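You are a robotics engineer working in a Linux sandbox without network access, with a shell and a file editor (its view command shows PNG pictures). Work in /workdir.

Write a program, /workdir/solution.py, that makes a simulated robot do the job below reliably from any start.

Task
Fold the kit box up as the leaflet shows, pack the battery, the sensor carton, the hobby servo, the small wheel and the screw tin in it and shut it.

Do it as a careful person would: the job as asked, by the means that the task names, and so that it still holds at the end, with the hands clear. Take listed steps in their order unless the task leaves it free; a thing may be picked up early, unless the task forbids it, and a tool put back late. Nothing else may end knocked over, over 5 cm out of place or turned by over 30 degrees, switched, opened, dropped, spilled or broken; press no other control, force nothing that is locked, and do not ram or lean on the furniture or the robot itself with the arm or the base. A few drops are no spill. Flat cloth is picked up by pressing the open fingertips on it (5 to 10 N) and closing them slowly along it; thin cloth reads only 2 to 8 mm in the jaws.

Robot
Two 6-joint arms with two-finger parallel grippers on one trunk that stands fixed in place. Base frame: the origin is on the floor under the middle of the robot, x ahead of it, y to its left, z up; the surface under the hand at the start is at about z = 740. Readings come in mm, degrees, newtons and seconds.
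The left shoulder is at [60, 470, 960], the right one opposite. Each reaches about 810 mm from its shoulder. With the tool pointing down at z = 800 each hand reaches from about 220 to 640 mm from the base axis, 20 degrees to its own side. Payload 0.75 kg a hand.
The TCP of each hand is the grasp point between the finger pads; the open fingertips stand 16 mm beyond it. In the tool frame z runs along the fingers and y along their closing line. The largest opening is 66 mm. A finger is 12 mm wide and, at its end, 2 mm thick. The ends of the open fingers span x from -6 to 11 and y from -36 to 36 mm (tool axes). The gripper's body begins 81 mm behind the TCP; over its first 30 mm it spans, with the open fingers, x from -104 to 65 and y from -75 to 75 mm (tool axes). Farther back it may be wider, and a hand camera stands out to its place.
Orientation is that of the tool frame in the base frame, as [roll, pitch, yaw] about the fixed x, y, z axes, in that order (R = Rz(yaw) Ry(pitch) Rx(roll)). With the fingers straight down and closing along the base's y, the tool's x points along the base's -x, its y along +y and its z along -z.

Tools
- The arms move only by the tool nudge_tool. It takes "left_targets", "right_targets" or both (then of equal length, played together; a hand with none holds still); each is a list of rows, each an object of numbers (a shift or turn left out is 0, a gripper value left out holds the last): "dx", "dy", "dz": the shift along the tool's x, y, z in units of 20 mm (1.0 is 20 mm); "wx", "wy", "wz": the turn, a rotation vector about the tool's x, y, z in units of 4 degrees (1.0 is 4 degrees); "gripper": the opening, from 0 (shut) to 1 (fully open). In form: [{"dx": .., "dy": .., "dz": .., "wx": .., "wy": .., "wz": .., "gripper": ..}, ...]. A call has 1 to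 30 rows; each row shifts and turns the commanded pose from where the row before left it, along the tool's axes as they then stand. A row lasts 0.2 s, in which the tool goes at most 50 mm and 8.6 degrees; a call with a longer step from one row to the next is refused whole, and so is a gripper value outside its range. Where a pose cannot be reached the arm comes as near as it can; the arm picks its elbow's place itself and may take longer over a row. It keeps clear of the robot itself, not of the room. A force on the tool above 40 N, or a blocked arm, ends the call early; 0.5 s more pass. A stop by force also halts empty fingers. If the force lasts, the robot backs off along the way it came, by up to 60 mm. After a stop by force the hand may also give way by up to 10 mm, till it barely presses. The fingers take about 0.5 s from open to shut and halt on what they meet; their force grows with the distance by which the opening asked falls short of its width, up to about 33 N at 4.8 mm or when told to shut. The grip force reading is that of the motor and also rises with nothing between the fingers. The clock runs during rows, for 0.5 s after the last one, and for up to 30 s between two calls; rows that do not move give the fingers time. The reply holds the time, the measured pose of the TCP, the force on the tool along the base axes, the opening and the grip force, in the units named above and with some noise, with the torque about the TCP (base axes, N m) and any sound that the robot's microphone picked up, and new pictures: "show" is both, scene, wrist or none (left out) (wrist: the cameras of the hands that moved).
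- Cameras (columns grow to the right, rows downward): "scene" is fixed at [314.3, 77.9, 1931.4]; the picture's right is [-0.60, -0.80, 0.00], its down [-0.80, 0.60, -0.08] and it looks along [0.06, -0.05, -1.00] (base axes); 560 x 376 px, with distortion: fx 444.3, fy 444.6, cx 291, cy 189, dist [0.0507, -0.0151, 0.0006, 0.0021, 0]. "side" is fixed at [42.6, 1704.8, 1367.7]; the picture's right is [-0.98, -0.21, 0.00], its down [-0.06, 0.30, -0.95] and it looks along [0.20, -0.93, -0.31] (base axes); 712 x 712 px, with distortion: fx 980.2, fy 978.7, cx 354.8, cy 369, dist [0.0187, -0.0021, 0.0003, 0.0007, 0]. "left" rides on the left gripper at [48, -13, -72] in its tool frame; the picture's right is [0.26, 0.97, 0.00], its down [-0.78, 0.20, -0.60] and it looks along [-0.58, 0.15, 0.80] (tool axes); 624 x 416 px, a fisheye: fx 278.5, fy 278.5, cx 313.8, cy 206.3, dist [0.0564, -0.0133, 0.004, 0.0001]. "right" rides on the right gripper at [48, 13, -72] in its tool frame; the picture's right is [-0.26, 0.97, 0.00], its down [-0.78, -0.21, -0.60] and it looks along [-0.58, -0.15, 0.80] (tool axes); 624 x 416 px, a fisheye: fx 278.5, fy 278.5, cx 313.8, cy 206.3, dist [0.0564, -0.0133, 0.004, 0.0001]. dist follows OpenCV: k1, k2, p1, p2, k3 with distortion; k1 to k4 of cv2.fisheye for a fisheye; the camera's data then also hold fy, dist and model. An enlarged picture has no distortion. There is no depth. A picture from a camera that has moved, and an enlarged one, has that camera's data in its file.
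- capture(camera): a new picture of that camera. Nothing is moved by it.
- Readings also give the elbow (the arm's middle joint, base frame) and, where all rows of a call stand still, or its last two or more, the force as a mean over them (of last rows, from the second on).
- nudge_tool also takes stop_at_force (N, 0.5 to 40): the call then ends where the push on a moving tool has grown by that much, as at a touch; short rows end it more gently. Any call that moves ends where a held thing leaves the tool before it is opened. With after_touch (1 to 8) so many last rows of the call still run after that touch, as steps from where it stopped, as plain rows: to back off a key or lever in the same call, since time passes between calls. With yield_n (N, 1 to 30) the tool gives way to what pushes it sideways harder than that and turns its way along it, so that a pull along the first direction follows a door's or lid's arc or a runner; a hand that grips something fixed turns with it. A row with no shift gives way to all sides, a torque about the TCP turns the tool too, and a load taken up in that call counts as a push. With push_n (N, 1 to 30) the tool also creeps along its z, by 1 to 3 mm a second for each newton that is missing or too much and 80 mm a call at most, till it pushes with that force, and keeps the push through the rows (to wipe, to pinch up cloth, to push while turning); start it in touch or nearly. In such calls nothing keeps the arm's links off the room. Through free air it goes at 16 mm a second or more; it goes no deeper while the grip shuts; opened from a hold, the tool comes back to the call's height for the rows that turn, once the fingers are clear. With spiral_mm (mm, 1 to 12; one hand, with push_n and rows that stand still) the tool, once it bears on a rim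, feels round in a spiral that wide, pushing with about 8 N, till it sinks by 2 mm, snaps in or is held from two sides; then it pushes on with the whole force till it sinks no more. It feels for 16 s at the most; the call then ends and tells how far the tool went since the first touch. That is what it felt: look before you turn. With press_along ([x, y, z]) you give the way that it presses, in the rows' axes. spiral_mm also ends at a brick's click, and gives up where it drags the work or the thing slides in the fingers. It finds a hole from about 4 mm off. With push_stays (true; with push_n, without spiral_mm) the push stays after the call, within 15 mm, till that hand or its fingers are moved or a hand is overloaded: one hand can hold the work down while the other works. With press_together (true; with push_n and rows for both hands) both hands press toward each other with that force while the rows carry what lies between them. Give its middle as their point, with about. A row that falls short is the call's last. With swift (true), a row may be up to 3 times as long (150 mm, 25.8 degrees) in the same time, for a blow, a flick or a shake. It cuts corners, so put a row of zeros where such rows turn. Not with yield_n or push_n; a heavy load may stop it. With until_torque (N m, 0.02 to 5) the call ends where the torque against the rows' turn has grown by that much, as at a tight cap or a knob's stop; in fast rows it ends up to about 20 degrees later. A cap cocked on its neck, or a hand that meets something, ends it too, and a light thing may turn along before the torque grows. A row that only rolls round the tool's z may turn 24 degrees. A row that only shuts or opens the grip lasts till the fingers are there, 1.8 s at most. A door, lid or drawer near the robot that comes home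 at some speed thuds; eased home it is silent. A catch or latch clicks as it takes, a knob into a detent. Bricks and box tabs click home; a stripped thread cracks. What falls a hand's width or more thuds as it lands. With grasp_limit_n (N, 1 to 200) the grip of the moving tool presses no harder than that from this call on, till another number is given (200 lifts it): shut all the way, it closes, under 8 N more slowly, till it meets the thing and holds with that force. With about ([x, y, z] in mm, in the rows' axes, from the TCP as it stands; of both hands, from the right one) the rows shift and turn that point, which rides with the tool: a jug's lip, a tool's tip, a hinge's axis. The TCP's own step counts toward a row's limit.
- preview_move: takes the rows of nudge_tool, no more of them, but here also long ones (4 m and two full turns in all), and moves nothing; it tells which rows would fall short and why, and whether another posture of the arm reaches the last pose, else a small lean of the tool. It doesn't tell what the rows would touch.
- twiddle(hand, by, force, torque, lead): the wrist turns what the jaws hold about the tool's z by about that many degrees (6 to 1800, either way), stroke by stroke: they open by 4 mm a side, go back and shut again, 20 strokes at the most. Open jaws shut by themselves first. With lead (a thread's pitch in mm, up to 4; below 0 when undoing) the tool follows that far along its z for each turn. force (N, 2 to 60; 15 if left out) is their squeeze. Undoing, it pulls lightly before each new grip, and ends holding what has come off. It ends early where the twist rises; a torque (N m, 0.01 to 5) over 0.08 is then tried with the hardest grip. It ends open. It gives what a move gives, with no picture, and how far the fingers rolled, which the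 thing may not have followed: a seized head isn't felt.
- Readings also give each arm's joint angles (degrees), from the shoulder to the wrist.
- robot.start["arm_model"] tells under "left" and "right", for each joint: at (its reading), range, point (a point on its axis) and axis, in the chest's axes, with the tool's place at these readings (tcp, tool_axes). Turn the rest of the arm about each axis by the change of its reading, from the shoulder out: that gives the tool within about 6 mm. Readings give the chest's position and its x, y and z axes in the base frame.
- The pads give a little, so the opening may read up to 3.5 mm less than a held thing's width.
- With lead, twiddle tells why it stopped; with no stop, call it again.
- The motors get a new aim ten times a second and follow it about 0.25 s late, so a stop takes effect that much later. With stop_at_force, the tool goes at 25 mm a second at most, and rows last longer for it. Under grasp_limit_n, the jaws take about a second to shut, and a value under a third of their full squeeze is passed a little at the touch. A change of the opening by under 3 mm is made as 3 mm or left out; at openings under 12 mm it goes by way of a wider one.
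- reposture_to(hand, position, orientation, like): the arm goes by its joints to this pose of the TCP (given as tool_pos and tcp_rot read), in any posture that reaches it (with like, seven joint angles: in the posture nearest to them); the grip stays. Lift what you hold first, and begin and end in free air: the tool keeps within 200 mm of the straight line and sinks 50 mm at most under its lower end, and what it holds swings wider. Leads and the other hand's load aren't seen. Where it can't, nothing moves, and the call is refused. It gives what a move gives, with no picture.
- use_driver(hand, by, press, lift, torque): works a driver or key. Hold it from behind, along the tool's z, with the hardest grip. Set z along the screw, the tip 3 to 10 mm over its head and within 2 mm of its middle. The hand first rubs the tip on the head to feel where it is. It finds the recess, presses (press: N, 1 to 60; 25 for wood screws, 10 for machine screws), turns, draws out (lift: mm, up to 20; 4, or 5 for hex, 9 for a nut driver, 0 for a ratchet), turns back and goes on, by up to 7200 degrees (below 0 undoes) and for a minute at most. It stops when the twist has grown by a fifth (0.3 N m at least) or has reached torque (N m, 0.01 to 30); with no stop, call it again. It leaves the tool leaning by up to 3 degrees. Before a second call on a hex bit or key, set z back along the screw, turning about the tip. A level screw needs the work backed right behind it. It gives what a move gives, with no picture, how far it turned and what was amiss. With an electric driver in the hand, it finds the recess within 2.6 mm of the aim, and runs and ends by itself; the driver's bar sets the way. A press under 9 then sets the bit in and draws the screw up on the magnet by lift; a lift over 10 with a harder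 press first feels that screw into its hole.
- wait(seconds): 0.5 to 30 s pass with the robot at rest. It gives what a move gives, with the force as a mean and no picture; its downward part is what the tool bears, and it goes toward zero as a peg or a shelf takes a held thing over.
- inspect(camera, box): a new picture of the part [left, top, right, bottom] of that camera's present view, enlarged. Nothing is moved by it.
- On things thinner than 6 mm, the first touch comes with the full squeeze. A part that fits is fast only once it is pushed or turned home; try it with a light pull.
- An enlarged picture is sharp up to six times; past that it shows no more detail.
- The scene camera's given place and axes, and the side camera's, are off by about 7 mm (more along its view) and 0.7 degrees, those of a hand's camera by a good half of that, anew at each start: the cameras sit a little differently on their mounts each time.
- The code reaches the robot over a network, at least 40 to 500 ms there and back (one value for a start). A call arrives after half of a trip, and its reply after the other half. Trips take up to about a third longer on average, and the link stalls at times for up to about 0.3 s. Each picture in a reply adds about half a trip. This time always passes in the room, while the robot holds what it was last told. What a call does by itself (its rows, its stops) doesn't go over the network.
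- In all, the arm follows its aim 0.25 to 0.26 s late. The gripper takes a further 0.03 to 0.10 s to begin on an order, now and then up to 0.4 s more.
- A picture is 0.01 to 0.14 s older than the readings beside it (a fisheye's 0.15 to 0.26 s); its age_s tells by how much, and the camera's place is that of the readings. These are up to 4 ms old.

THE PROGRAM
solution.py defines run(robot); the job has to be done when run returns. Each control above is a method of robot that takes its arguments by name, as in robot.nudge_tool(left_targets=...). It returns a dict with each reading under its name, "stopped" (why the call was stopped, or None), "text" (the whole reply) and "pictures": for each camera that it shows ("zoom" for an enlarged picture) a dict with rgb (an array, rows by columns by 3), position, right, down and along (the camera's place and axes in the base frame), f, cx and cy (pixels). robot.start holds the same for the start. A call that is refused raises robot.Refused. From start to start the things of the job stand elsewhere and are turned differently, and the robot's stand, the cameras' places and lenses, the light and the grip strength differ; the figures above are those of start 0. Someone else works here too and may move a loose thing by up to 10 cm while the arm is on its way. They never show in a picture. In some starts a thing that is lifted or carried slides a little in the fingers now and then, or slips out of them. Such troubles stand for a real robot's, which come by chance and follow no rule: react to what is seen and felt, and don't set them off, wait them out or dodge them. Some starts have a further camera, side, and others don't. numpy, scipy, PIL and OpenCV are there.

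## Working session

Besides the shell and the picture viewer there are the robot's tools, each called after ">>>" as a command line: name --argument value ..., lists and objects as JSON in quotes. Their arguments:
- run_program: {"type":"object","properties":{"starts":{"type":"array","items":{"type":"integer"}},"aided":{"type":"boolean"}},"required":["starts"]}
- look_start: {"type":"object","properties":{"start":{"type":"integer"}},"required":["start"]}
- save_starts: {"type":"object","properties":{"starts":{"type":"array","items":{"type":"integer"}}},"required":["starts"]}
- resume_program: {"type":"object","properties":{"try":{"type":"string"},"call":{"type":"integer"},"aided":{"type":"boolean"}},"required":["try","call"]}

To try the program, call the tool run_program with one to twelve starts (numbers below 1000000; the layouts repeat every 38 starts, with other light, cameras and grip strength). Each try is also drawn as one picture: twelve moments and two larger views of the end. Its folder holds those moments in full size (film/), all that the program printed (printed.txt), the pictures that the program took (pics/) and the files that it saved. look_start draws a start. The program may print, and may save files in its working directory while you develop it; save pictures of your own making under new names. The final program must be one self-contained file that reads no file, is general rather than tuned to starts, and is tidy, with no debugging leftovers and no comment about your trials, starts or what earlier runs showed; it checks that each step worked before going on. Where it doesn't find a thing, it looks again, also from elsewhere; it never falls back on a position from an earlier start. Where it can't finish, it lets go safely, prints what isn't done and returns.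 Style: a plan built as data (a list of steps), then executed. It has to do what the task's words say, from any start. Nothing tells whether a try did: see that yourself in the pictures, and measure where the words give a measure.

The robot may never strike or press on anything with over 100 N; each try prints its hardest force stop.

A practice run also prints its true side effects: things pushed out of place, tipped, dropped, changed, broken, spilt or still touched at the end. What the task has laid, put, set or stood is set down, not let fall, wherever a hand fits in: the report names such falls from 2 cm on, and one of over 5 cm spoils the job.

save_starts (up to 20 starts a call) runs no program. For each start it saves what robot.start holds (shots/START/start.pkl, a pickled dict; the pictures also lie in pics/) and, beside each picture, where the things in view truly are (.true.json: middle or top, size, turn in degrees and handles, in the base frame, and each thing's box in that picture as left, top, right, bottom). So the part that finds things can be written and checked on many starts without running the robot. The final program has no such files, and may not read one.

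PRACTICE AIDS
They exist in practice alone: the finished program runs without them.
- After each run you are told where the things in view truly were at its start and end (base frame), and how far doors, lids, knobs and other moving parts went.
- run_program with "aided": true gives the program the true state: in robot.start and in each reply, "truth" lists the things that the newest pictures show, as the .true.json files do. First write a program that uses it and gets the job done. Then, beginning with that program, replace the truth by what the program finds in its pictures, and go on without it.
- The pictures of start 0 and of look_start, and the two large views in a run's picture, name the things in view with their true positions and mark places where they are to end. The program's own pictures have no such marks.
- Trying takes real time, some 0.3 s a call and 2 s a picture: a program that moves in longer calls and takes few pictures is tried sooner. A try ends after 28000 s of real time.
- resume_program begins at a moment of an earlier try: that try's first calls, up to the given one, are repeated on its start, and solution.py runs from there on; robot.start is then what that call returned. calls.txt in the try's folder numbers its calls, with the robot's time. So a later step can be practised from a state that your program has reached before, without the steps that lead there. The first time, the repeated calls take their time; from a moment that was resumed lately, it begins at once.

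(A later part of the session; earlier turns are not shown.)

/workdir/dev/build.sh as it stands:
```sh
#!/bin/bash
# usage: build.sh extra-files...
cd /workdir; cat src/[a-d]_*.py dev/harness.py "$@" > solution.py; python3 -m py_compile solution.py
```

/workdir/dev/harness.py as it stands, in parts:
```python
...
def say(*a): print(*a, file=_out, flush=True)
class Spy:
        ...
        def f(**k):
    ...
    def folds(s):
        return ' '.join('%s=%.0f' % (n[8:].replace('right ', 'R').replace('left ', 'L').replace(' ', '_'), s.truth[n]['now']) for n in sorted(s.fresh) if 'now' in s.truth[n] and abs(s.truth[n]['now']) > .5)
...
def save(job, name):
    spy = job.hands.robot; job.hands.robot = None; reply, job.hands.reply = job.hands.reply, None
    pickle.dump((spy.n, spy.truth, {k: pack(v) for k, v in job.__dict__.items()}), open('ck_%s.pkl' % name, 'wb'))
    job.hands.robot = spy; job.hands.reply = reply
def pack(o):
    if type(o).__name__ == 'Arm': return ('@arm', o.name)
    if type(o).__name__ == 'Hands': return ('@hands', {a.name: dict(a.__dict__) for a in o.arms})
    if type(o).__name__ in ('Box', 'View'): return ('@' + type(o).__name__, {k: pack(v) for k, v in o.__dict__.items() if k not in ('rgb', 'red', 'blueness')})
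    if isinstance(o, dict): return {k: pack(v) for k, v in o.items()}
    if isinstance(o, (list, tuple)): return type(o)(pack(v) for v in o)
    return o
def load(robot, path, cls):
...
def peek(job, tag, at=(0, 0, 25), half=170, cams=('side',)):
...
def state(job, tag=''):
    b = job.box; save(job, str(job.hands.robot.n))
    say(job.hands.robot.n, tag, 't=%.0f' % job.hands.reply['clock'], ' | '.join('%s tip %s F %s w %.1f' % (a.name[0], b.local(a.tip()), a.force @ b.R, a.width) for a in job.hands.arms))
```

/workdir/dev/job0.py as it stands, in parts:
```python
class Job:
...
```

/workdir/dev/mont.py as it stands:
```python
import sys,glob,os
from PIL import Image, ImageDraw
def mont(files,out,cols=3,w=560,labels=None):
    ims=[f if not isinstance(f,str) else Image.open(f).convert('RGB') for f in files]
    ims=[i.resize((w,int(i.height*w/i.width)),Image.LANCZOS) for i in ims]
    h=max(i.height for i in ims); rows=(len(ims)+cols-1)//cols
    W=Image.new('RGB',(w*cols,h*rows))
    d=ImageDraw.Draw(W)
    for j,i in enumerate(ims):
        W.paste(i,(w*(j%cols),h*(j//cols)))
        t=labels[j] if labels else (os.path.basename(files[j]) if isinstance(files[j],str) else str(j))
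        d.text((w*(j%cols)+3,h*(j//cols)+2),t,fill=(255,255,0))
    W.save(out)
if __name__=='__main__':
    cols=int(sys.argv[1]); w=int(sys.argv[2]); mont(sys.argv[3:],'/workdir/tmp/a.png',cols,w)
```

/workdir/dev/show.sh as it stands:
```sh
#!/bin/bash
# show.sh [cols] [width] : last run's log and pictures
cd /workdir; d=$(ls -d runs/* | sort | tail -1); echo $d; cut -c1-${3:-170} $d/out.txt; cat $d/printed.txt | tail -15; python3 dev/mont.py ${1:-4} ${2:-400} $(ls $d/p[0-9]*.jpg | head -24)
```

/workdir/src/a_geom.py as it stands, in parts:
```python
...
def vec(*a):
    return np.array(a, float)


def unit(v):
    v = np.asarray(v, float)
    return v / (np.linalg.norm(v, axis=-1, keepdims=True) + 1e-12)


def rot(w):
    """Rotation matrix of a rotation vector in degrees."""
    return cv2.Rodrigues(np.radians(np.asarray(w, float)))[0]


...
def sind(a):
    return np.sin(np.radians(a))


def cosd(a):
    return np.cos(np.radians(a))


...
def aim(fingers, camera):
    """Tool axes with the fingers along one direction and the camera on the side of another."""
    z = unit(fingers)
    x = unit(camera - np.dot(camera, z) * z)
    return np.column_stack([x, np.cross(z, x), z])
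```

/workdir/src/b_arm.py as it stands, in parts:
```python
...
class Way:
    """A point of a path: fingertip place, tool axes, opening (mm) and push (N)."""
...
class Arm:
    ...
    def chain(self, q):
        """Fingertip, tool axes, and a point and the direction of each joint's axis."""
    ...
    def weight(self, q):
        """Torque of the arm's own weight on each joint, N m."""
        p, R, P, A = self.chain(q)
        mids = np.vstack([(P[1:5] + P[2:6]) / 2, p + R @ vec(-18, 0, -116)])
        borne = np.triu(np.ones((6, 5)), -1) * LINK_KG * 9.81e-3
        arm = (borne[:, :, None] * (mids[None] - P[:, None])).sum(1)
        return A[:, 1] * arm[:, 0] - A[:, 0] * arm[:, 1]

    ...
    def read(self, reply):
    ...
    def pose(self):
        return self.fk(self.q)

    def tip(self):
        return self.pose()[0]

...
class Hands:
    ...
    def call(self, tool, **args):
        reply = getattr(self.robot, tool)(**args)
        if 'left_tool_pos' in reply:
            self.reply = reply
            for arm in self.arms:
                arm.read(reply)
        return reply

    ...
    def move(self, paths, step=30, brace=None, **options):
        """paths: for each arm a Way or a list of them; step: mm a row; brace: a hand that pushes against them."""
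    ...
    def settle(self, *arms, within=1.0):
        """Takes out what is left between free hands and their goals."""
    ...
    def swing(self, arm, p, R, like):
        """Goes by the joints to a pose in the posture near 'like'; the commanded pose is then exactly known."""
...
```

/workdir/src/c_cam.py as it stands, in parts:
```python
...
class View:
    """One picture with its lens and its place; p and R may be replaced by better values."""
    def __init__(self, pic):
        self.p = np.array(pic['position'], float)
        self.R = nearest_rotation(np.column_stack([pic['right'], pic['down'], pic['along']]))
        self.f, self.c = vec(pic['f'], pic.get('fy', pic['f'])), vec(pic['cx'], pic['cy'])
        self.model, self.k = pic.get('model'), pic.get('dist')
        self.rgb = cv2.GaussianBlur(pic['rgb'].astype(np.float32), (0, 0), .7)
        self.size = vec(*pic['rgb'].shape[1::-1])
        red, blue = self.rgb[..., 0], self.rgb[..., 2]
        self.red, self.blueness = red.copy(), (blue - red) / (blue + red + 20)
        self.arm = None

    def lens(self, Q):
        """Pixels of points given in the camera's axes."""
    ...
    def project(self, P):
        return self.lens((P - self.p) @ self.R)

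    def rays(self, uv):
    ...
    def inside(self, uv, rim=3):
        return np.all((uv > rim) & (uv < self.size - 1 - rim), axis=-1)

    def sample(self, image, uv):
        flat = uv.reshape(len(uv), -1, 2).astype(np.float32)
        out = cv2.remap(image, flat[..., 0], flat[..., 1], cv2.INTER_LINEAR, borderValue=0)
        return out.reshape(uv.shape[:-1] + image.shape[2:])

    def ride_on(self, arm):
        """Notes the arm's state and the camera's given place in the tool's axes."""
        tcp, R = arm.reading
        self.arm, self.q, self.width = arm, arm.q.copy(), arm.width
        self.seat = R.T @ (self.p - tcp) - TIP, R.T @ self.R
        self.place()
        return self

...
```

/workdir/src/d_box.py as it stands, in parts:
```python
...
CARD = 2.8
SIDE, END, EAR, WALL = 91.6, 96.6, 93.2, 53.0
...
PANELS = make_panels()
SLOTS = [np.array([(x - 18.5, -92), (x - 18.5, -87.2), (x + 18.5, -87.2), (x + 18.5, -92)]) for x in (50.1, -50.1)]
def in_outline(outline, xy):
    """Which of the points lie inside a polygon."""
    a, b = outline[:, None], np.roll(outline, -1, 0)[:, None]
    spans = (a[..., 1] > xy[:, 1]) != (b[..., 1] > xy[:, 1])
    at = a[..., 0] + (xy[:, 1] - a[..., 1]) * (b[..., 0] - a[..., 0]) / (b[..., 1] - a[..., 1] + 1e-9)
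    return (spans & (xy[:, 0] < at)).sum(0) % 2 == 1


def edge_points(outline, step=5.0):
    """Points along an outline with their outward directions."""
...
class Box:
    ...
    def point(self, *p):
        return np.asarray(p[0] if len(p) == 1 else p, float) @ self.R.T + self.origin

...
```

View /workdir/tmp/a.png

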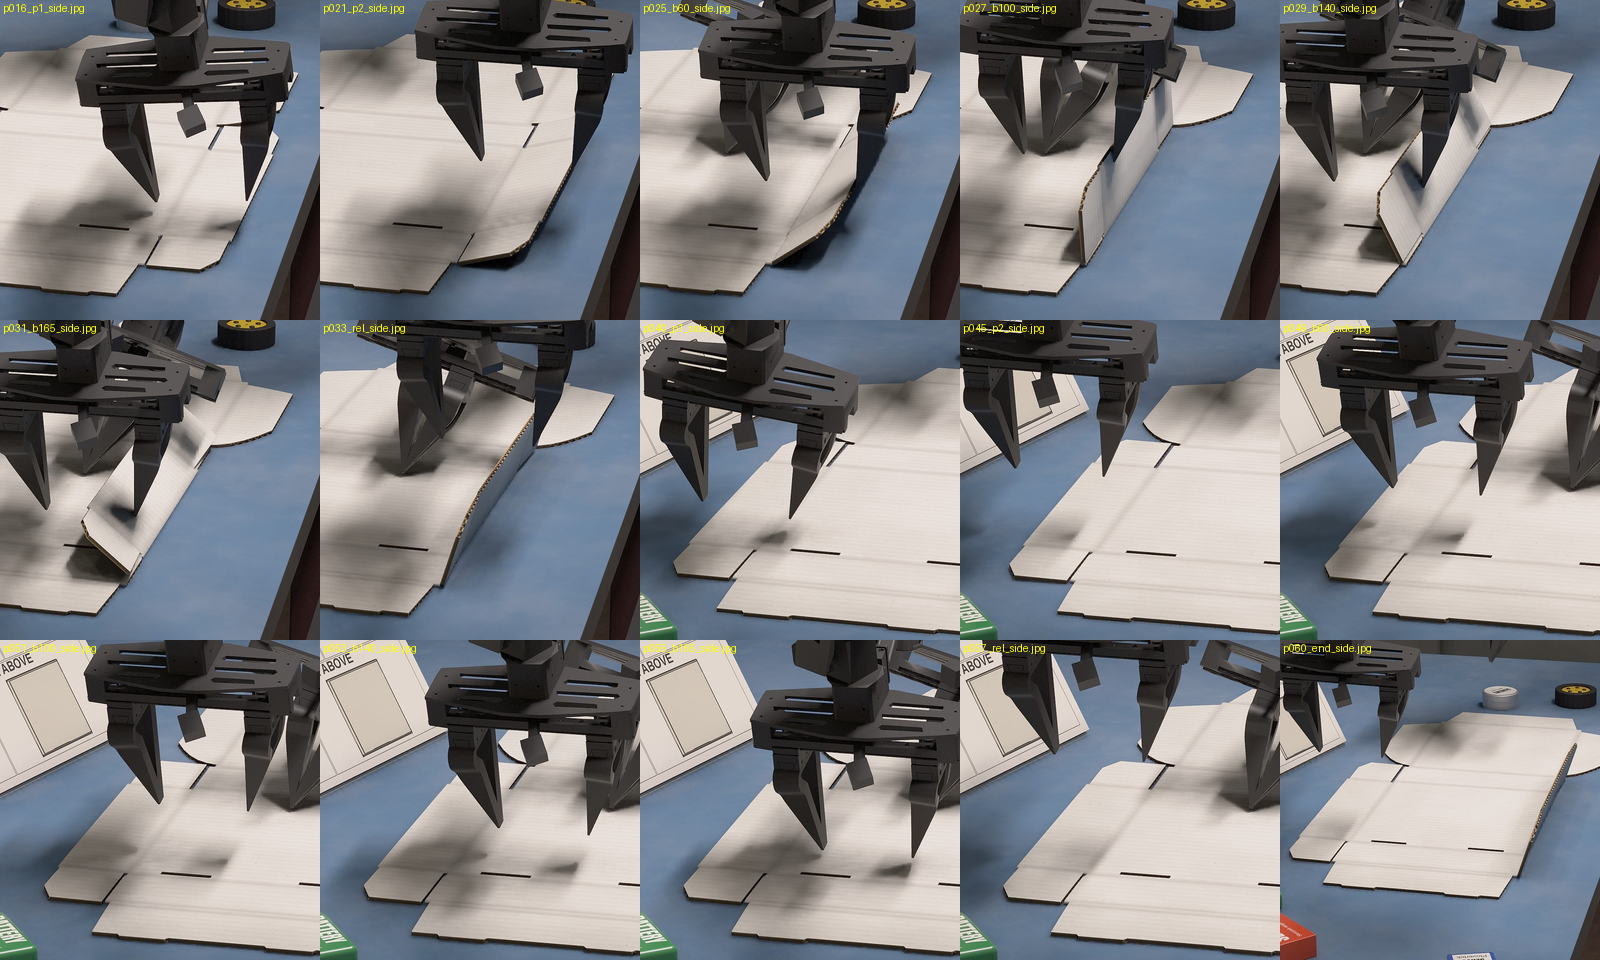

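```bash
cd /workdir
cat > src/e_track.py <<'E'

def panel_rims():
    """Points along every panel's outline, flat: panel's number, place, outward direction, whether it is a cut."""
    index, P, N = [], [], []
    for i, (name, panel) in enumerate(PANELS.items()):
        for outline in [panel[3]] + (SLOTS if name == 'floor' else []):
            p, n = edge_points(outline)
            index, P, N = index + [i] * len(p), P + list(p), N + list(n)
    P, N = np.array(P), np.array(N)
    cut = ~np.any([in_outline(p[3], P + .5 * N) for p in PANELS.values()], 0)
    cut |= np.any([in_outline(o, P + .5 * N) for o in SLOTS], 0)
    return np.array(index), np.c_[P, np.full(len(P), CARD / 2)], np.c_[N, np.zeros(len(N))], cut


RIM_PANEL, RIM_AT, RIM_AWAY, RIM_CUT = panel_rims()


def placed(box):
    """Turn and shift of every panel in the base frame."""
    R, t = map(np.array, zip(*box.frames().values()))
    return box.R @ R, box.point(t)


def first_hit(frames, eye, rays):
    """How far each ray goes before it meets card."""
    best = np.full(len(rays), np.inf)
    for R, t, panel in zip(*frames, PANELS.values()):
        o, d = (eye - t) @ R, rays @ R
        with np.errstate(divide='ignore', invalid='ignore'):
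            far = np.nan_to_num((CARD / 2 - o[2]) / d[:, 2], posinf=-1, neginf=-1)
        hit = (far > 0) & in_outline(panel[3], o[:2] + d[:, :2] * far[:, None])
        best = np.where(hit, np.minimum(best, far), best)
    return best


def visible_rims(view, box):
    """The rim points that should show as an edge of a white face: numbers, flat places, pixels, normals."""
    frames = placed(box)
    R, t = frames[0][RIM_PANEL], frames[1][RIM_PANEL]
    mid, away, normal = np.einsum('nij,nj->ni', R, RIM_AT) + t, np.einsum('nij,nj->ni', R, RIM_AWAY), R[:, :, 2]
    facing = (unit(view.p - mid) * normal).sum(1)
    flat = RIM_AT + np.sign(facing)[:, None] * Z * CARD / 2
    P = np.einsum('nij,nj->ni', R, flat) + t
    u, n = view.across(P, np.cross(away, normal), away)
    keep = np.flatnonzero(view.inside(u) & (np.abs(facing) > .12) & (unit(P - view.p) @ view.R[:, 2] > .2))
    P, u, n = P[keep], u[keep], n[keep]
    far = np.linalg.norm(P - view.p, axis=1)
    cut_face = ((view.project(2 * mid[keep] - P) - u) * n).sum(1) * RIM_CUT[keep]
    clear = first_hit(frames, view.p, view.rays(u - 3 * n)) > far - 3 - 2 / np.abs(facing[keep]) - far * .015
    table = np.isinf(first_hit(frames, view.p, view.rays(u + (2 + cut_face.clip(0))[:, None] * n)))
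    good = clear & (table | (cut_face > 1.2)) & (view.sample(view.hidden, u) < .5)
    return keep[good], flat[keep][good], u[good], n[good]


def white_edges(view, u, n, reach):
    """Looks across each point for the nearest strong fall from white card to anything darker."""
    s = np.arange(-reach - 3, reach + 3.1, .5)
    uv = u[:, None] + s[None, :, None] * n[:, None]
    red, hidden = view.sample(view.red, uv), view.sample(view.hidden, uv)
    i, k = np.arange(6, len(s) - 6), np.arange(len(u))
    before, step, after = (red[:, i - 2 + d] - red[:, i + 2 + d] for d in (-1, 0, 1))
    share = step / (red[:, i - 4] + 15)
    good = (share > .13) & (step >= before) & (step >= after) & (hidden[:, i] < .5) & view.inside(uv[:, i])
    score = np.where(good, np.log(share.clip(.01, .3)) - np.abs(s[i]) / reach, -9)
    j = score.argmax(1)
    a, b, c = before[k, j], step[k, j], after[k, j]
    off = s[i[j]] + .25 * (c - a) / np.maximum(2 * b - a - c, 1e-3)
    return score[k, j] > -9, u + off[:, None] * n


def track(box, views, creases=(), reaches=(24, 14, 8, 4, 2.5)):
    """Fits the box's place and these creases' angles to the pictures; returns, by panel, rim points met and sought."""
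    at0, fold0, eyes = box.at.copy(), [box.fold[c] for c in creases], [(v.p, v.R) for v in views]
    spread = np.r_[20, 20, 5, np.full(len(creases), 20), np.tile([.5, .5, .5, .2, .2, .2], len(views))]
    x = np.zeros(len(spread))

    def put(x):
        box.at = at0 + x[:3]
        box.fold.update(zip(creases, fold0 + x[3:3 + len(creases)]))
        for view, (p, R), y in zip(views, eyes, x[3 + len(creases):].reshape(-1, 6)):
            view.p, view.R = p + y[:3], rot(y[3:]) @ R

    def edges():
        R, t = placed(box)
        return np.concatenate([((v.project(np.einsum('nij,nj->ni', R[i], flat) + t[i]) - u) * n).sum(1)
                               for v, i, flat, u, n in found])

    def misses(x):
        put(x)
        return np.r_[edges() / max(.7, reach / 5), 3 * x / spread]

    for reach in reaches:
        found, sought = [], np.zeros(len(PANELS))
        for view in views:
            keep, flat, guess, n = visible_rims(view, box)
            if len(keep):
                good, u = white_edges(view, guess, n, reach)
                found.append((view, RIM_PANEL[keep][good], flat[good], u[good], n[good]))
                sought += np.bincount(RIM_PANEL[keep], minlength=len(PANELS))
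        if not found:
            return {name: (0, 0) for name in PANELS}
        x = least_squares(misses, x, loss='cauchy', x_scale=np.minimum(spread, 1), max_nfev=8).x
        put(x)
    met = np.bincount(np.concatenate([f[1] for f in found])[np.abs(edges()) < 1.2], minlength=len(PANELS))
    return dict(zip(PANELS, zip(met, sought)))
E
python3 - <<'E'
s=open('/workdir/src/c_cam.py').read()
s=s.replace("""        self.arm = None

""","""        dark = (self.rgb.max(2) < .3 * np.percentile(red, 97)) & (blue < 1.25 * red + 4)
        dark = cv2.morphologyEx(dark.astype(np.float32), cv2.MORPH_OPEN, np.ones((9, 9)))
        self.hidden = cv2.dilate(dark, np.ones((11, 11)))
        self.arm = None

""")
open('/workdir/src/c_cam.py','w').write(s)
s=open('/workdir/dev/harness.py').read()
s=s.replace("('rgb', 'red', 'blueness')","('rgb', 'red', 'blueness', 'hidden')")
s+='''
def overlay(view, box, name):
    from PIL import Image
    im = cv2.resize((255 * (view.rgb / 255) ** .7).astype('u1'), None, fx=2, fy=2, interpolation=cv2.INTER_LINEAR)
    keep, flat, u, n = visible_rims(view, box)
    if len(keep):
        good, e = white_edges(view, u, n, 2.5)
        for a, b, g in zip(u, e, good): cv2.circle(im, tuple(int(c) for c in np.round((a * 2 + .5) * 4)), 7, (0, 255, 0) if g and np.linalg.norm(a - b) < 1.2 else (255, 0, 0), -1, cv2.LINE_AA, 2)
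    Image.fromarray(im).save(name, quality=88)
def short(name): return name if isinstance(name, str) else ('R' if name[1] > 0 else 'L') + name[0].replace(' ', '_')
def look(job, arms, creases=(), tag='', **k):
    H, box = job.hands, job.box; spy = H.robot
    pics = H.reply.get('pictures') or {}
    views = [View(pics[a.name] if a.name in pics else H.call('capture', camera=a.name)['pictures'][a.name]).ride_on(a) for a in arms]
    before = box.at.copy(); t = time.process_time()
    pickle.dump((pack(box), [(pack(v), v.rgb.astype('u1')) for v in views], creases, spy.truth, spy.fresh), open('v%03d.pkl' % spy.n, 'wb'))
    got = track(box, views, creases, **k)
    say(spy.n, 'look', tag, box.at, 'moved', box.at - before, ' '.join('%s=%.0f(%d/%d)' % (short(c), box.fold[c], *got[c]) for c in creases), 'all %d/%d' % tuple(np.sum(list(got.values()), 0)), '%.1fs' % (time.process_time() - t), '|', spy.folds(), spy.box())
    for v in views: overlay(v, box, 'o%03d_%s_%s.jpg' % (spy.n, tag, v.arm.name))
    return got
'''
open('/workdir/dev/harness.py','w').write(s)
E
sed -i 's/\[a-d\]_/[a-e]_/' dev/build.sh
cat > dev/fold1.py <<'E'
class Crease:
    """A crease on the table seen across: u points out of it, v along it."""
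    def __init__(s, box, at, out, width, length, camera, pitch):
        s.box, s.at, s.out, s.L, s.length, s.camera, s.pitch = box, vec(*at, 0), vec(*out, 0), width, length, vec(*camera, 0), pitch
    @property
    def u(s): return s.box.R @ s.out
    def R(s, tilt):
        cam = s.box.R @ s.camera
        return rot(np.cross(s.u, Z) * tilt) @ aim(-Z * cosd(s.pitch) - cam * sind(s.pitch), cam)
    def across(s, tilt): return s.u * cosd(tilt) + Z * sind(tilt)
    def way(s, u, z, tilt, half, **k):
        R = s.R(tilt)
        return Way(s.box.point(s.at) + s.u * u + Z * z - s.across(tilt) * half - R[:, 2] * 4.85 * abs(np.tan(np.radians(s.pitch))), R, **k)
    def finger(s, arm, sign=1):
        p, R = arm.pose(); p = p + R[:, 1] * np.sign(R[:, 1] @ s.u) * sign * arm.width / 2 + R[:, 2] * 4.85 * abs(np.tan(np.radians(s.pitch))) - s.box.point(s.at)
        return vec(p @ s.u, p[2], p @ np.cross(s.u, Z))
def torque(length, angle, most=0):
    return 2.4e-2 * length * (angle - .58 * max(0, max(angle, most) - 20) + 6)
def pinch(job, arm, cr, tilt, h, tag, d=8.5, gap=5.5):
    H = job.hands; w = cr.L + d + gap
    def inner(z, a, w, **k): return cr.way(-d, z + 2.5 * sind(max(a, 0)), a, -w / 2, **k)
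    def span(a): return d * cosd(a) + np.sqrt(cr.L ** 2 - (h + d * sind(a)) ** 2)
    down = vec(0, 0, -11)
    H.move({arm: inner(10 + h, -2, w, grip=w)}, step=10)
    if not h: H.settle(arm)
    H.move({arm: [inner(6, -2, w, step=5), inner(CARD, -2, w, push=down, dwell=1), inner(CARD, -2, span(0), grip=span(0) - 11, push=down, dwell=3),
                  inner(CARD, tilt, span(tilt), push=down, step=8)]}, step=3, grasp_limit_n=7)
    state(job, tag); say('   grip', H.reply[arm.name + '_gripper_force'], cr.finger(arm), cr.finger(arm, -1))
    H.move({arm: [inner(CARD + 3, tilt, w, grip=w), inner(12 + h * 3, tilt / 2, w, step=10)]}, step=4)
def hold(job, arm, p, R, force=18):
    job.hands.move({arm: [Way(p + Z * 70, R, 0), Way(p + Z * (CARD + 6), R), Way(p + Z * (CARD + 1.5), R, push=(0, 0, -force), step=3)]}, step=25)
def lift(job, arm, by=60):
    p, R = arm.pose(); job.hands.move({arm: [Way(p + Z * 6, R, step=3), Way(p + Z * by, R)]}, step=20)
def bend(job, arm, brace, cr, rest, stops, tag, peeker=None):
    H = job.hands; h = min(12, cr.L * sind(rest) - 2)
    def at(t, g=1, **k):
        if t <= 90: u, z, r = cr.L * cosd(t) + 1.4 * sind(t), 1.4 + cr.L * sind(t) - 1.4 * cosd(t) - h, cr.L
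        else: r = cr.L - h; u, z = r * cosd(t) + 1.4 * sind(t), 1.4 + r * sind(t) - 1.4 * cosd(t)
        F = torque(cr.length, t) / r
        push = -cr.u * max(5.2, F) if t <= 90 else (cr.across(t + 90) - cr.across(t) * min(.5, (t - 90) / 120)) * F
        return cr.way(u, z, 0, 33, push=g * push, **k)
    z0 = cr.L * sind(rest) - h
    H.move({arm: [cr.way(cr.L + 6, z0 + 25, 0, 33, grip=66), cr.way(cr.L + 6, z0, 0, 33, step=10), at(rest, step=2)]}, step=20, brace=brace)
    t0 = rest
    for t1 in stops:
        H.move({arm: [at(t) for t in np.linspace(t0, t1, int((t1 - t0) / 7) + 2)[1:]]}, step=8, brace=brace)
        state(job, tag + str(t1)); say('    finger', cr.finger(arm), 'lag', arm.goal[0] - arm.tip()); t0 = t1
        if peeker: peeker(tag + str(t1))
    end = .58 * (t1 - 20)
    back = [at(t, .8 * (t - end) / (t1 - end)) for t in np.linspace(t1, end, 9)[1:]]
    H.move({arm: back + [cr.way(cr.L * cosd(end) + 10, cr.L - h, 0, 33), cr.way(cr.L * cosd(end) + 10, 75, 0, 33, step=15)]}, step=8, brace=brace)
E
cat > dev/e11.py <<'E'
def run(robot):
    job = load(robot, '008_start0/ck_cal.pkl', Job)
    H, box = job.hands, job.box; L, Rr = H.arms; B = box.R; P = box.point
    H.move({Rr: Way(P(0, 100, 120), B @ aim(vec(-.3, -.5, -1), -Y), 0), L: Way(P(60, -70, 90), B @ aim(-Z, -Y))})
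    hold(job, Rr, P(0, 60, 0), B @ aim(vec(-.3, -.5, -1), -Y)); state(job, 'held')
    for s in (1, -1):
        def pk(tag): peek(job, tag, (s * 80, 0, 30), 120)
        cr = Crease(box, (s * SIDE, -50), (s, 0), 51.7, 186, (0, -1), 15); name = ('side', s)
        if s < 0: H.move({L: cr.way(50, 90, 0, 33)})
        H.move({L: cr.way(55, 35, 0, 33, grip=66, dwell=1)}, show='wrist'); look(job, [L], [('side', 1)] if s < 0 else [], 'pre')
        pinch(job, L, cr, 12, 0, 'p1'); box.fold[name] = 6; look(job, [L], [name], 'p1')
        pinch(job, L, cr, 27, 5, 'p2'); H.move({L: cr.way(58, 45, 0, 33, grip=66)}); box.fold[name] = 16; look(job, [L], [name], 'p2'); pk('p2')
        bend(job, L, Rr, cr, box.fold[name], (60, 100, 138), 'b', pk); box.fold[name] = 70; look(job, [L, Rr], [name], 'rel'); pk('rel')
    H.move({L: Way(P(0, -120, 130), B @ aim(-Z, -Y))}); look(job, [L, Rr], [('side', 1), ('side', -1)], 'end'); peek(job, 'end'); state(job, 'end')
E
dev/build.sh dev/job0.py dev/fold1.py dev/e11.py
sed -i 's#python3 dev/mont.py.*#python3 dev/mont.py ${4:-3} ${5:-560} $(ls $d/o[0-9]*.jpg 2>/dev/null| head -24) 2>/dev/null \&\& cp tmp/a.png tmp/b.png; python3 dev/mont.py ${1:-4} ${2:-400} $(ls $d/p[0-9]*.jpg | head -24)#' dev/show.sh
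```

```text
(no output)
```

>>> resume_program --try "008_start0" --call 8 --aided true

```text
start 0: the program ran to its end; ended at 95 s after 55 calls; force stops 0; side effects: kit box is still touched; kit box right back ear is still touched; picture: runs/015_start0/film.png
truly, at the start (base frame, mm): kit box middle [410.0, 48.0, 741.0], turned 179.0 degrees; battery middle [540.0, 304.0, 749.0], turned 128.0 degrees; kit box inside top [410.0, 46.0, 743.0], turned 179.0 degrees; sensor carton middle [483.0, 406.0, 750.0], turned -41.0 degrees; hobby servo middle [301.0, 436.0, 750.0], turned 20.0 degrees; small wheel middle [341.0, -412.0, 750.0], turned 125.0 degrees; screw tin middle [435.0, -381.0, 750.0], turned 57.0 degrees; kit box right back ear middle [289.0, -72.0, 741.0], turned to 0.0 degrees (shut 90.0, open 0.0); kit box back wall middle [407.0, -76.0, 741.0], turned to -0.0 degrees (shut 90.0, open 0.0); kit box right lid wing middle [296.0, -194.0, 741.0], turned to 0.0 degrees (shut 90.0, open 0.0); kit box lid middle [404.0, -194.0, 741.0], turned to 0.0 degrees (shut 90.0, open 0.0); kit box right side middle [292.0, 51.0, 741.0], turned to 0.0 degrees (shut 90.0, open 0.0); kit box wall top middle [414.0, 201.0, 741.0], turned to -0.0 degrees (shut 90.0, open 0.0); kit box front wall middle [413.0, 171.0, 741.0], turned to -0.0 degrees (shut 90.0, open 0.0); kit box inner wall middle [415.0, 230.0, 741.0], turned to -0.0 degrees (shut 90.0, open 0.0); kit box right front ear middle [295.0, 173.0, 741.0], turned to -0.0 degrees (shut 90.0, open 0.0)
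truly, at the end (base frame, mm): kit box middle [415.0, 58.0, 741.0], turned 179.0 degrees; battery middle [540.0, 304.0, 749.0], turned 128.0 degrees; kit box inside top [415.0, 57.0, 743.0], turned 179.0 degrees; sensor carton middle [483.0, 406.0, 750.0], turned -41.0 degrees; hobby servo middle [301.0, 436.0, 750.0], turned 20.0 degrees; small wheel middle [341.0, -412.0, 750.0], turned 125.0 degrees; screw tin middle [435.0, -381.0, 750.0], turned 57.0 degrees; kit box back wall middle [413.0, -65.0, 742.0], turned to 0.3 degrees (shut 90.0, open 0.0); kit box right back ear middle [322.0, -63.0, 768.0], turned to 4.7 degrees (shut 90.0, open 0.0); kit box right side middle [321.0, 60.0, 768.0], turned to 86.0 degrees (shut 90.0, open 0.0); kit box left back ear middle [531.0, -66.0, 742.0], turned to 0.2 degrees (shut 90.0, open 0.0); kit box front wall middle [417.0, 182.0, 742.0], turned to 0.1 degrees (shut 90.0, open 0.0); kit box left side middle [533.0, 57.0, 742.0], turned to 0.1 degrees (shut 90.0, open 0.0); kit box wall top middle [417.0, 212.0, 742.0], turned to -0.0 degrees (shut 90.0, open 0.0); kit box right front ear middle [323.0, 182.0, 768.0], turned to -1.0 degrees (shut 90.0, open 0.0); kit box inner wall middle [418.0, 241.0, 742.0], turned to -0.0 degrees (shut 90.0, open 0.0)
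truly, parts that move: kit box right back ear turns from 90 (shut) to 0 (open) degrees: 0 at the start, -8.1 to 4.8 on the way, 4.7 at the end; kit box back wall turns from 90 (shut) to 0 (open) degrees: -0 at the start, -0 to 0.3 on the way, 0.3 at the end; kit box right lid wing turns from 90 (shut) to 0 (open) degrees: 0 at the start, 0 to 0 on the way, 0 at the end; kit box lid turns from 90 (shut) to 0 (open) degrees: 0 at the start, -0.3 to 0 on the way, -0.3 at the end; kit box right side turns from 90 (shut) to 0 (open) degrees: 0 at the start, 0 to 134.8 on the way, 86 at the end; kit box wall top turns from 90 (shut) to 0 (open) degrees: -0 at the start, -0 to -0 on the way, -0 at the end; kit box front wall turns from 90 (shut) to 0 (open) degrees: -0 at the start, -0 to 0.2 on the way, 0.1 at the end; kit box inner wall turns from 90 (shut) to 0 (open) degrees: -0 at the start, -0 to -0 on the way, -0 at the end
```

```bash
cd /workdir; dev/show.sh 5 300 200 4 420
```

```text
runs/015_start0
10 held t=28 l tip [ 61.1 -71.1  90. ] F [-1.5  2.8 -0.2] w 65.9 | r tip [ 1.2 59.   4.3] F [ 7.4 10.3 28.6] w 0.0
11 look pre [410.6  44.  178. ] moved [ 0.8  1.3 -0.1]  all 150/155 0.1s |  box [412.0, 50.0, 741.0] 179.0
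16 p1 t=37 l tip [108.5 -50.9   9.6] F [-1.1 -0.6 11.7] w 50.2 | r tip [ 1.3 59.5  4.3] F [ 7.7 11.3 30.8] w 0.0
   grip 0.1 [41.8 13.3  0.8] [-7.4  3.3  0.4]
18 look p1 [410.3  43.1 177.6] moved [-0.4 -0.9 -0.4] Rside=1(35/36) all 159/166 0.1s |  box [413.0, 50.0, 741.0] 179.0
20 p2 t=44 l tip [107.8 -52.2  17.4] F [ 2.2 -3.6 15.7] w 55.9 | r tip [-0.2 58.1  4.2] F [ 5.2  9.3 29.1] w 0.0
   grip 6.8 [41.7 29.   1.9] [-8.2  3.6  1.9]
23 look p2 [411.   46.7 177.6] moved [ 0.7  3.6 -0. ] Rside=11(38/39) all 145/150 0.1s | Rside=10 box [413.0, 51.0, 741.0] 179.0
24 p2 side Rside=10 box [413.0, 51.0, 741.0] 179.0
26 b60 t=51 l tip [ 91.9 -54.3  32.4] F [ 8.1 -3.8 -0.7] w 65.9 | r tip [-0.5 59.8  4.6] F [ 0.7  6.1 24.3] w 0.0
    finger [33.3 31.6  4.5] lag [ 6.1 -4.2  6.2]
27 b60 side Rside=45 box [415.0, 52.0, 741.0] 178.0
28 b100 t=53 l tip [ 52.5 -53.1  46.6] F [ 8.3 -4.3  4.6] w 65.9 | r tip [-0.8 59.6  4.5] F [ 0.8  7.5 28. ] w 0.0
    finger [-6.2 45.4  2.8] lag [-0.1 -2.8 -0.8]
29 b100 side Rback_ear=-8 Rside=93 box [415.0, 52.0, 741.0] 178.0
30 b138 t=55 l tip [ 28.6 -53.7  28.4] F [ 4.8 -2.3  6.7] w 65.9 | r tip [-0.9 59.5  4.5] F [ 5.7 10.4 28.7] w 0.0
    finger [-30.1  27.5   3. ] lag [ 1.2 -3.4  4.5]
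31 b138 side Rback_ear=-1 Rfront_ear=-1 Rside=135 box [416.0, 53.0, 741.0] 178.0
34 look rel [415.3  50.4 177.3] moved [ 4.3  3.8 -0.3] Rside=48(0/37) all 157/205 0.2s | Rback_ear=4 Rfront_ear=-1 Rside=87 box [416.0, 53.0, 741.0] 177.0
35 rel side Rback_ear=4 Rfront_ear=-1 Rside=87 box [416.0, 53.0, 741.0] 177.0
37 look pre [417.5  47.8 177. ] moved [ 2.2 -2.7 -0.3] Rside=48(0/0) all 163/168 0.1s | Rback_ear=4 Rside=87 box [417.0, 54.0, 741.0] 177.0
40 p1 t=68 l tip [-111.9  -54.8    9. ] F [-9.6  4.1  0.9] w 54.8 | r tip [ 4.9 58.7  4.9] F [ 0.1  2.5 22.9] w 0.0
   grip 4.1 [47.4 13.3 -4.8] [-6.2  2.2 -4.2]
42 look p1 [418.1  50.9 178.1] moved [0.6 3.1 1.2] Lside=0(38/39) all 159/165 0.1s | Rback_ear=4 Rside=87 box [415.0, 55.0, 741.0] 178.0
44 p2 t=75 l tip [-105.   -54.6   14.8] F [-4.2  3.   2.5] w 48.3 | r tip [ 7.5 60.3  4.8] F [ 0.5  2.4 24.2] w 0.0
   grip 0.1 [35.6 24.3 -4.3] [-7.7  3.  -4.1]
47 look p2 [414.   53.6 178.7] moved [-4.1  2.7  0.6] Lside=1(38/38) all 150/154 0.1s | Rback_ear=4 Rside=86 box [413.0, 57.0, 741.0] 179.0
48 p2 side Rback_ear=4 Rside=86 box [413.0, 57.0, 741.0] 179.0
50 b60 t=83 l tip [-72.4 -41.   44.1] F [-5.4  3.5 -1.2] w 65.1 | r tip [ 3.3 62.5  4.8] F [ 6.7  6.  25. ] w 0.0
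    finger [13.3 42.3 10.1] lag [13.5  9.1  3.7]
51 b60 side Rback_ear=5 Rside=86 box [414.0, 57.0, 741.0] 179.0
52 b100 t=85 l tip [-37.3 -43.2  50.6] F [-4.4  2.4 -1.6] w 65.1 | r tip [ 3.  62.4  4.8] F [ 6.9  6.7 25.3] w 0.0
    finger [-21.8  48.7   7.8] lag [13.7  6.9  4.3]
53 b100 side Rback_ear=5 Rside=86 box [414.0, 58.0, 741.0] 179.0
54 b138 t=87 l tip [-11.  -50.2  32.4] F [-4.   2.  -1.4] w 65.1 | r tip [ 2.9 62.   4.8] F [ 6.7  7.8 25.4] w 0.0
    finger [-48.1  30.5   0.4] lag [ 9.3 -0.1  6.6]
55 b138 side Rback_ear=5 Rfront_ear=-1 Rside=86 box [414.0, 58.0, 741.0] 179.0
58 look rel [415.2  58.9 178.4] moved [ 1.3  5.3 -0.3] Lside=50(29/55) all 154/214 0.2s | Rback_ear=5 Rside=86 box [415.0, 58.0, 741.0] 179.0
59 rel side Rback_ear=5 Rside=86 box [415.0, 58.0, 741.0] 179.0
62 look end [413.6  55.8 178.4] moved [-1.7 -3.  -0. ] Rside=48(0/7) Lside=69(19/37) all 148/239 0.3s | Rback_ear=5 Rfront_ear=-1 Rside=86 box [415.0, 58.0, 741.0] 179.0
63 end side Rback_ear=5 Rfront_ear=-1 Rside=86 box [415.0, 58.0, 741.0] 179.0
63 end t=94 l tip [  -1.8 -122.7  129.6] F [-2.3  2.5 -0.2] w 65.1 | r tip [ 1.5 63.9  4.6] F [ 3.4  4.8 26.8] w 0.0
```

View /workdir/tmp/b.png

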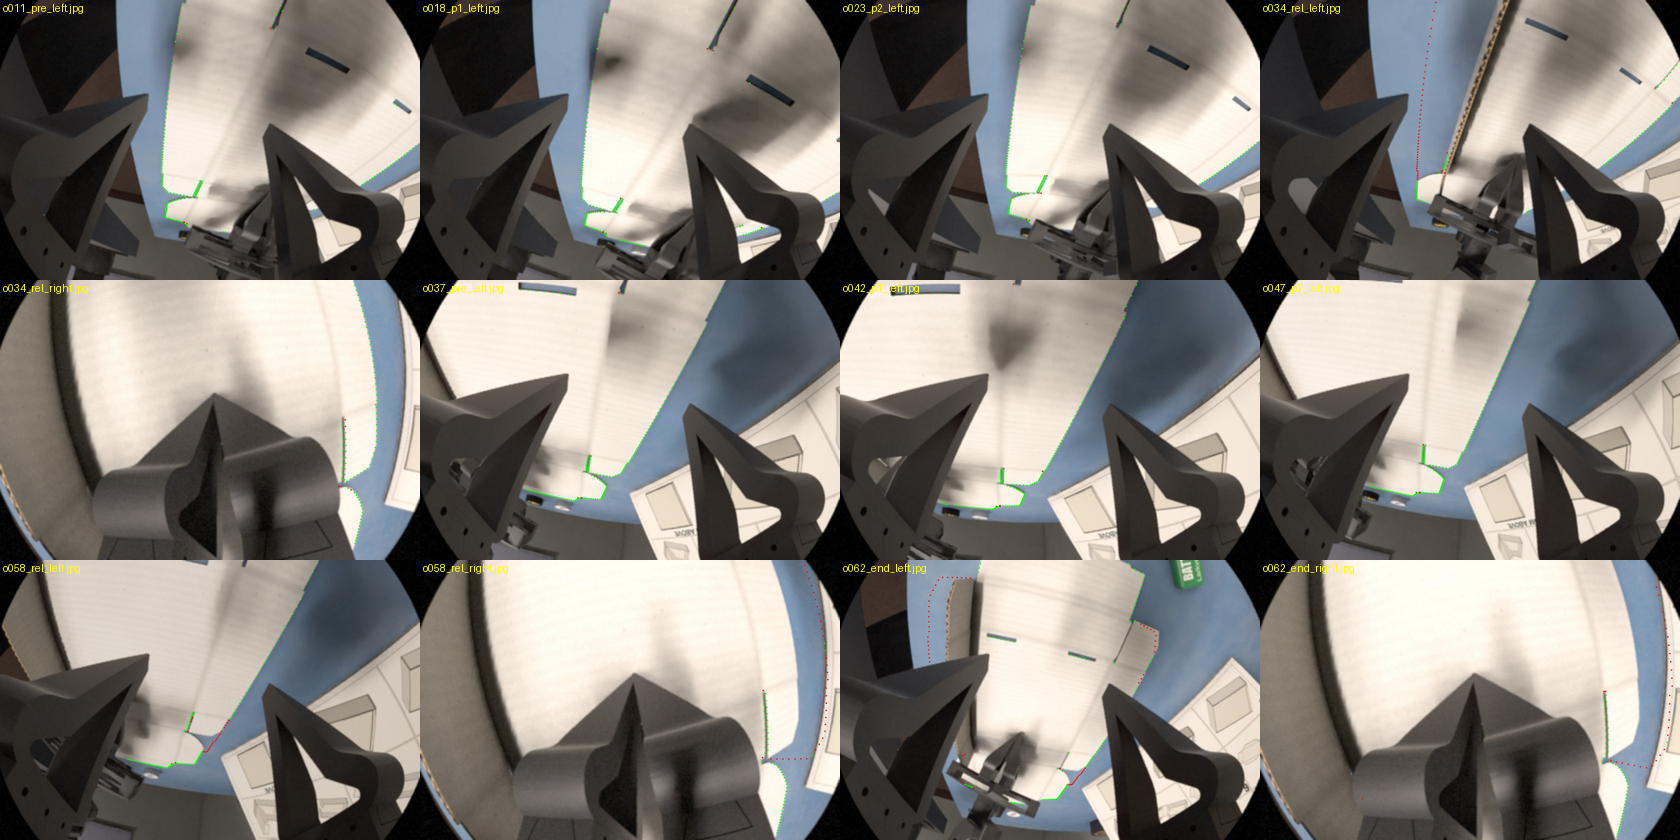

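```bash
cd /workdir; cat > dev/e12.py <<'E'
def run(robot):
    job = Job(Spy(robot)); H = job.hands; rng = np.random.default_rng(3); data = []
    for a in H.arms: H.swing(a, vec(330, a.side * 250, 960), aim(-Z, -X), a.q)
    def rec(tag):
        for a in H.arms: data.append((tag, a.name, H.reply['clock'], a.q.copy(), a.aimed.copy(), a.trend.copy(), a.weight(a.q), a.force.copy(), np.array(H.reply[a.name + '_ft_torque']), a.chain(a.q), a.goal[0] - a.tip()))
    for k in range(14):
        r, az = rng.uniform(330, 590), rng.uniform(-35, 0)
        p = vec(60 + r * cosd(az), 470 + r * sind(az), rng.uniform(880, 930)); tx, ty = rng.uniform(-25, 25, 2); yaw = rng.uniform(-100, 60)
        def way(a, d=np.zeros(3), **kw):
            m = vec(1, a.side, 1); return Way((p + d) * m, aim(vec(sind(tx), sind(ty), -1) * m, (rot(Z * yaw) @ -X) * m), 30, **kw)
        try:
            H.move({a: way(a) for a in H.arms}, step=40); rec('far')
            H.move({a: way(a, -Z * 15) for a in H.arms}, step=5); rec('down')
            if k % 3 == 0: H.call('wait', seconds=1); rec('wait')
            H.move({a: way(a, -Z * 11) for a in H.arms}, step=2); rec('up')
            d = np.r_[rng.normal(size=2) * 8, -11]
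            H.move({a: way(a, d) for a in H.arms}, step=4); rec('side')
        except Failed as e: say(e)
    pickle.dump(data, open('data.pkl', 'wb'))
E
dev/build.sh dev/job0.py dev/e12.py
```

```text
(no output)
```

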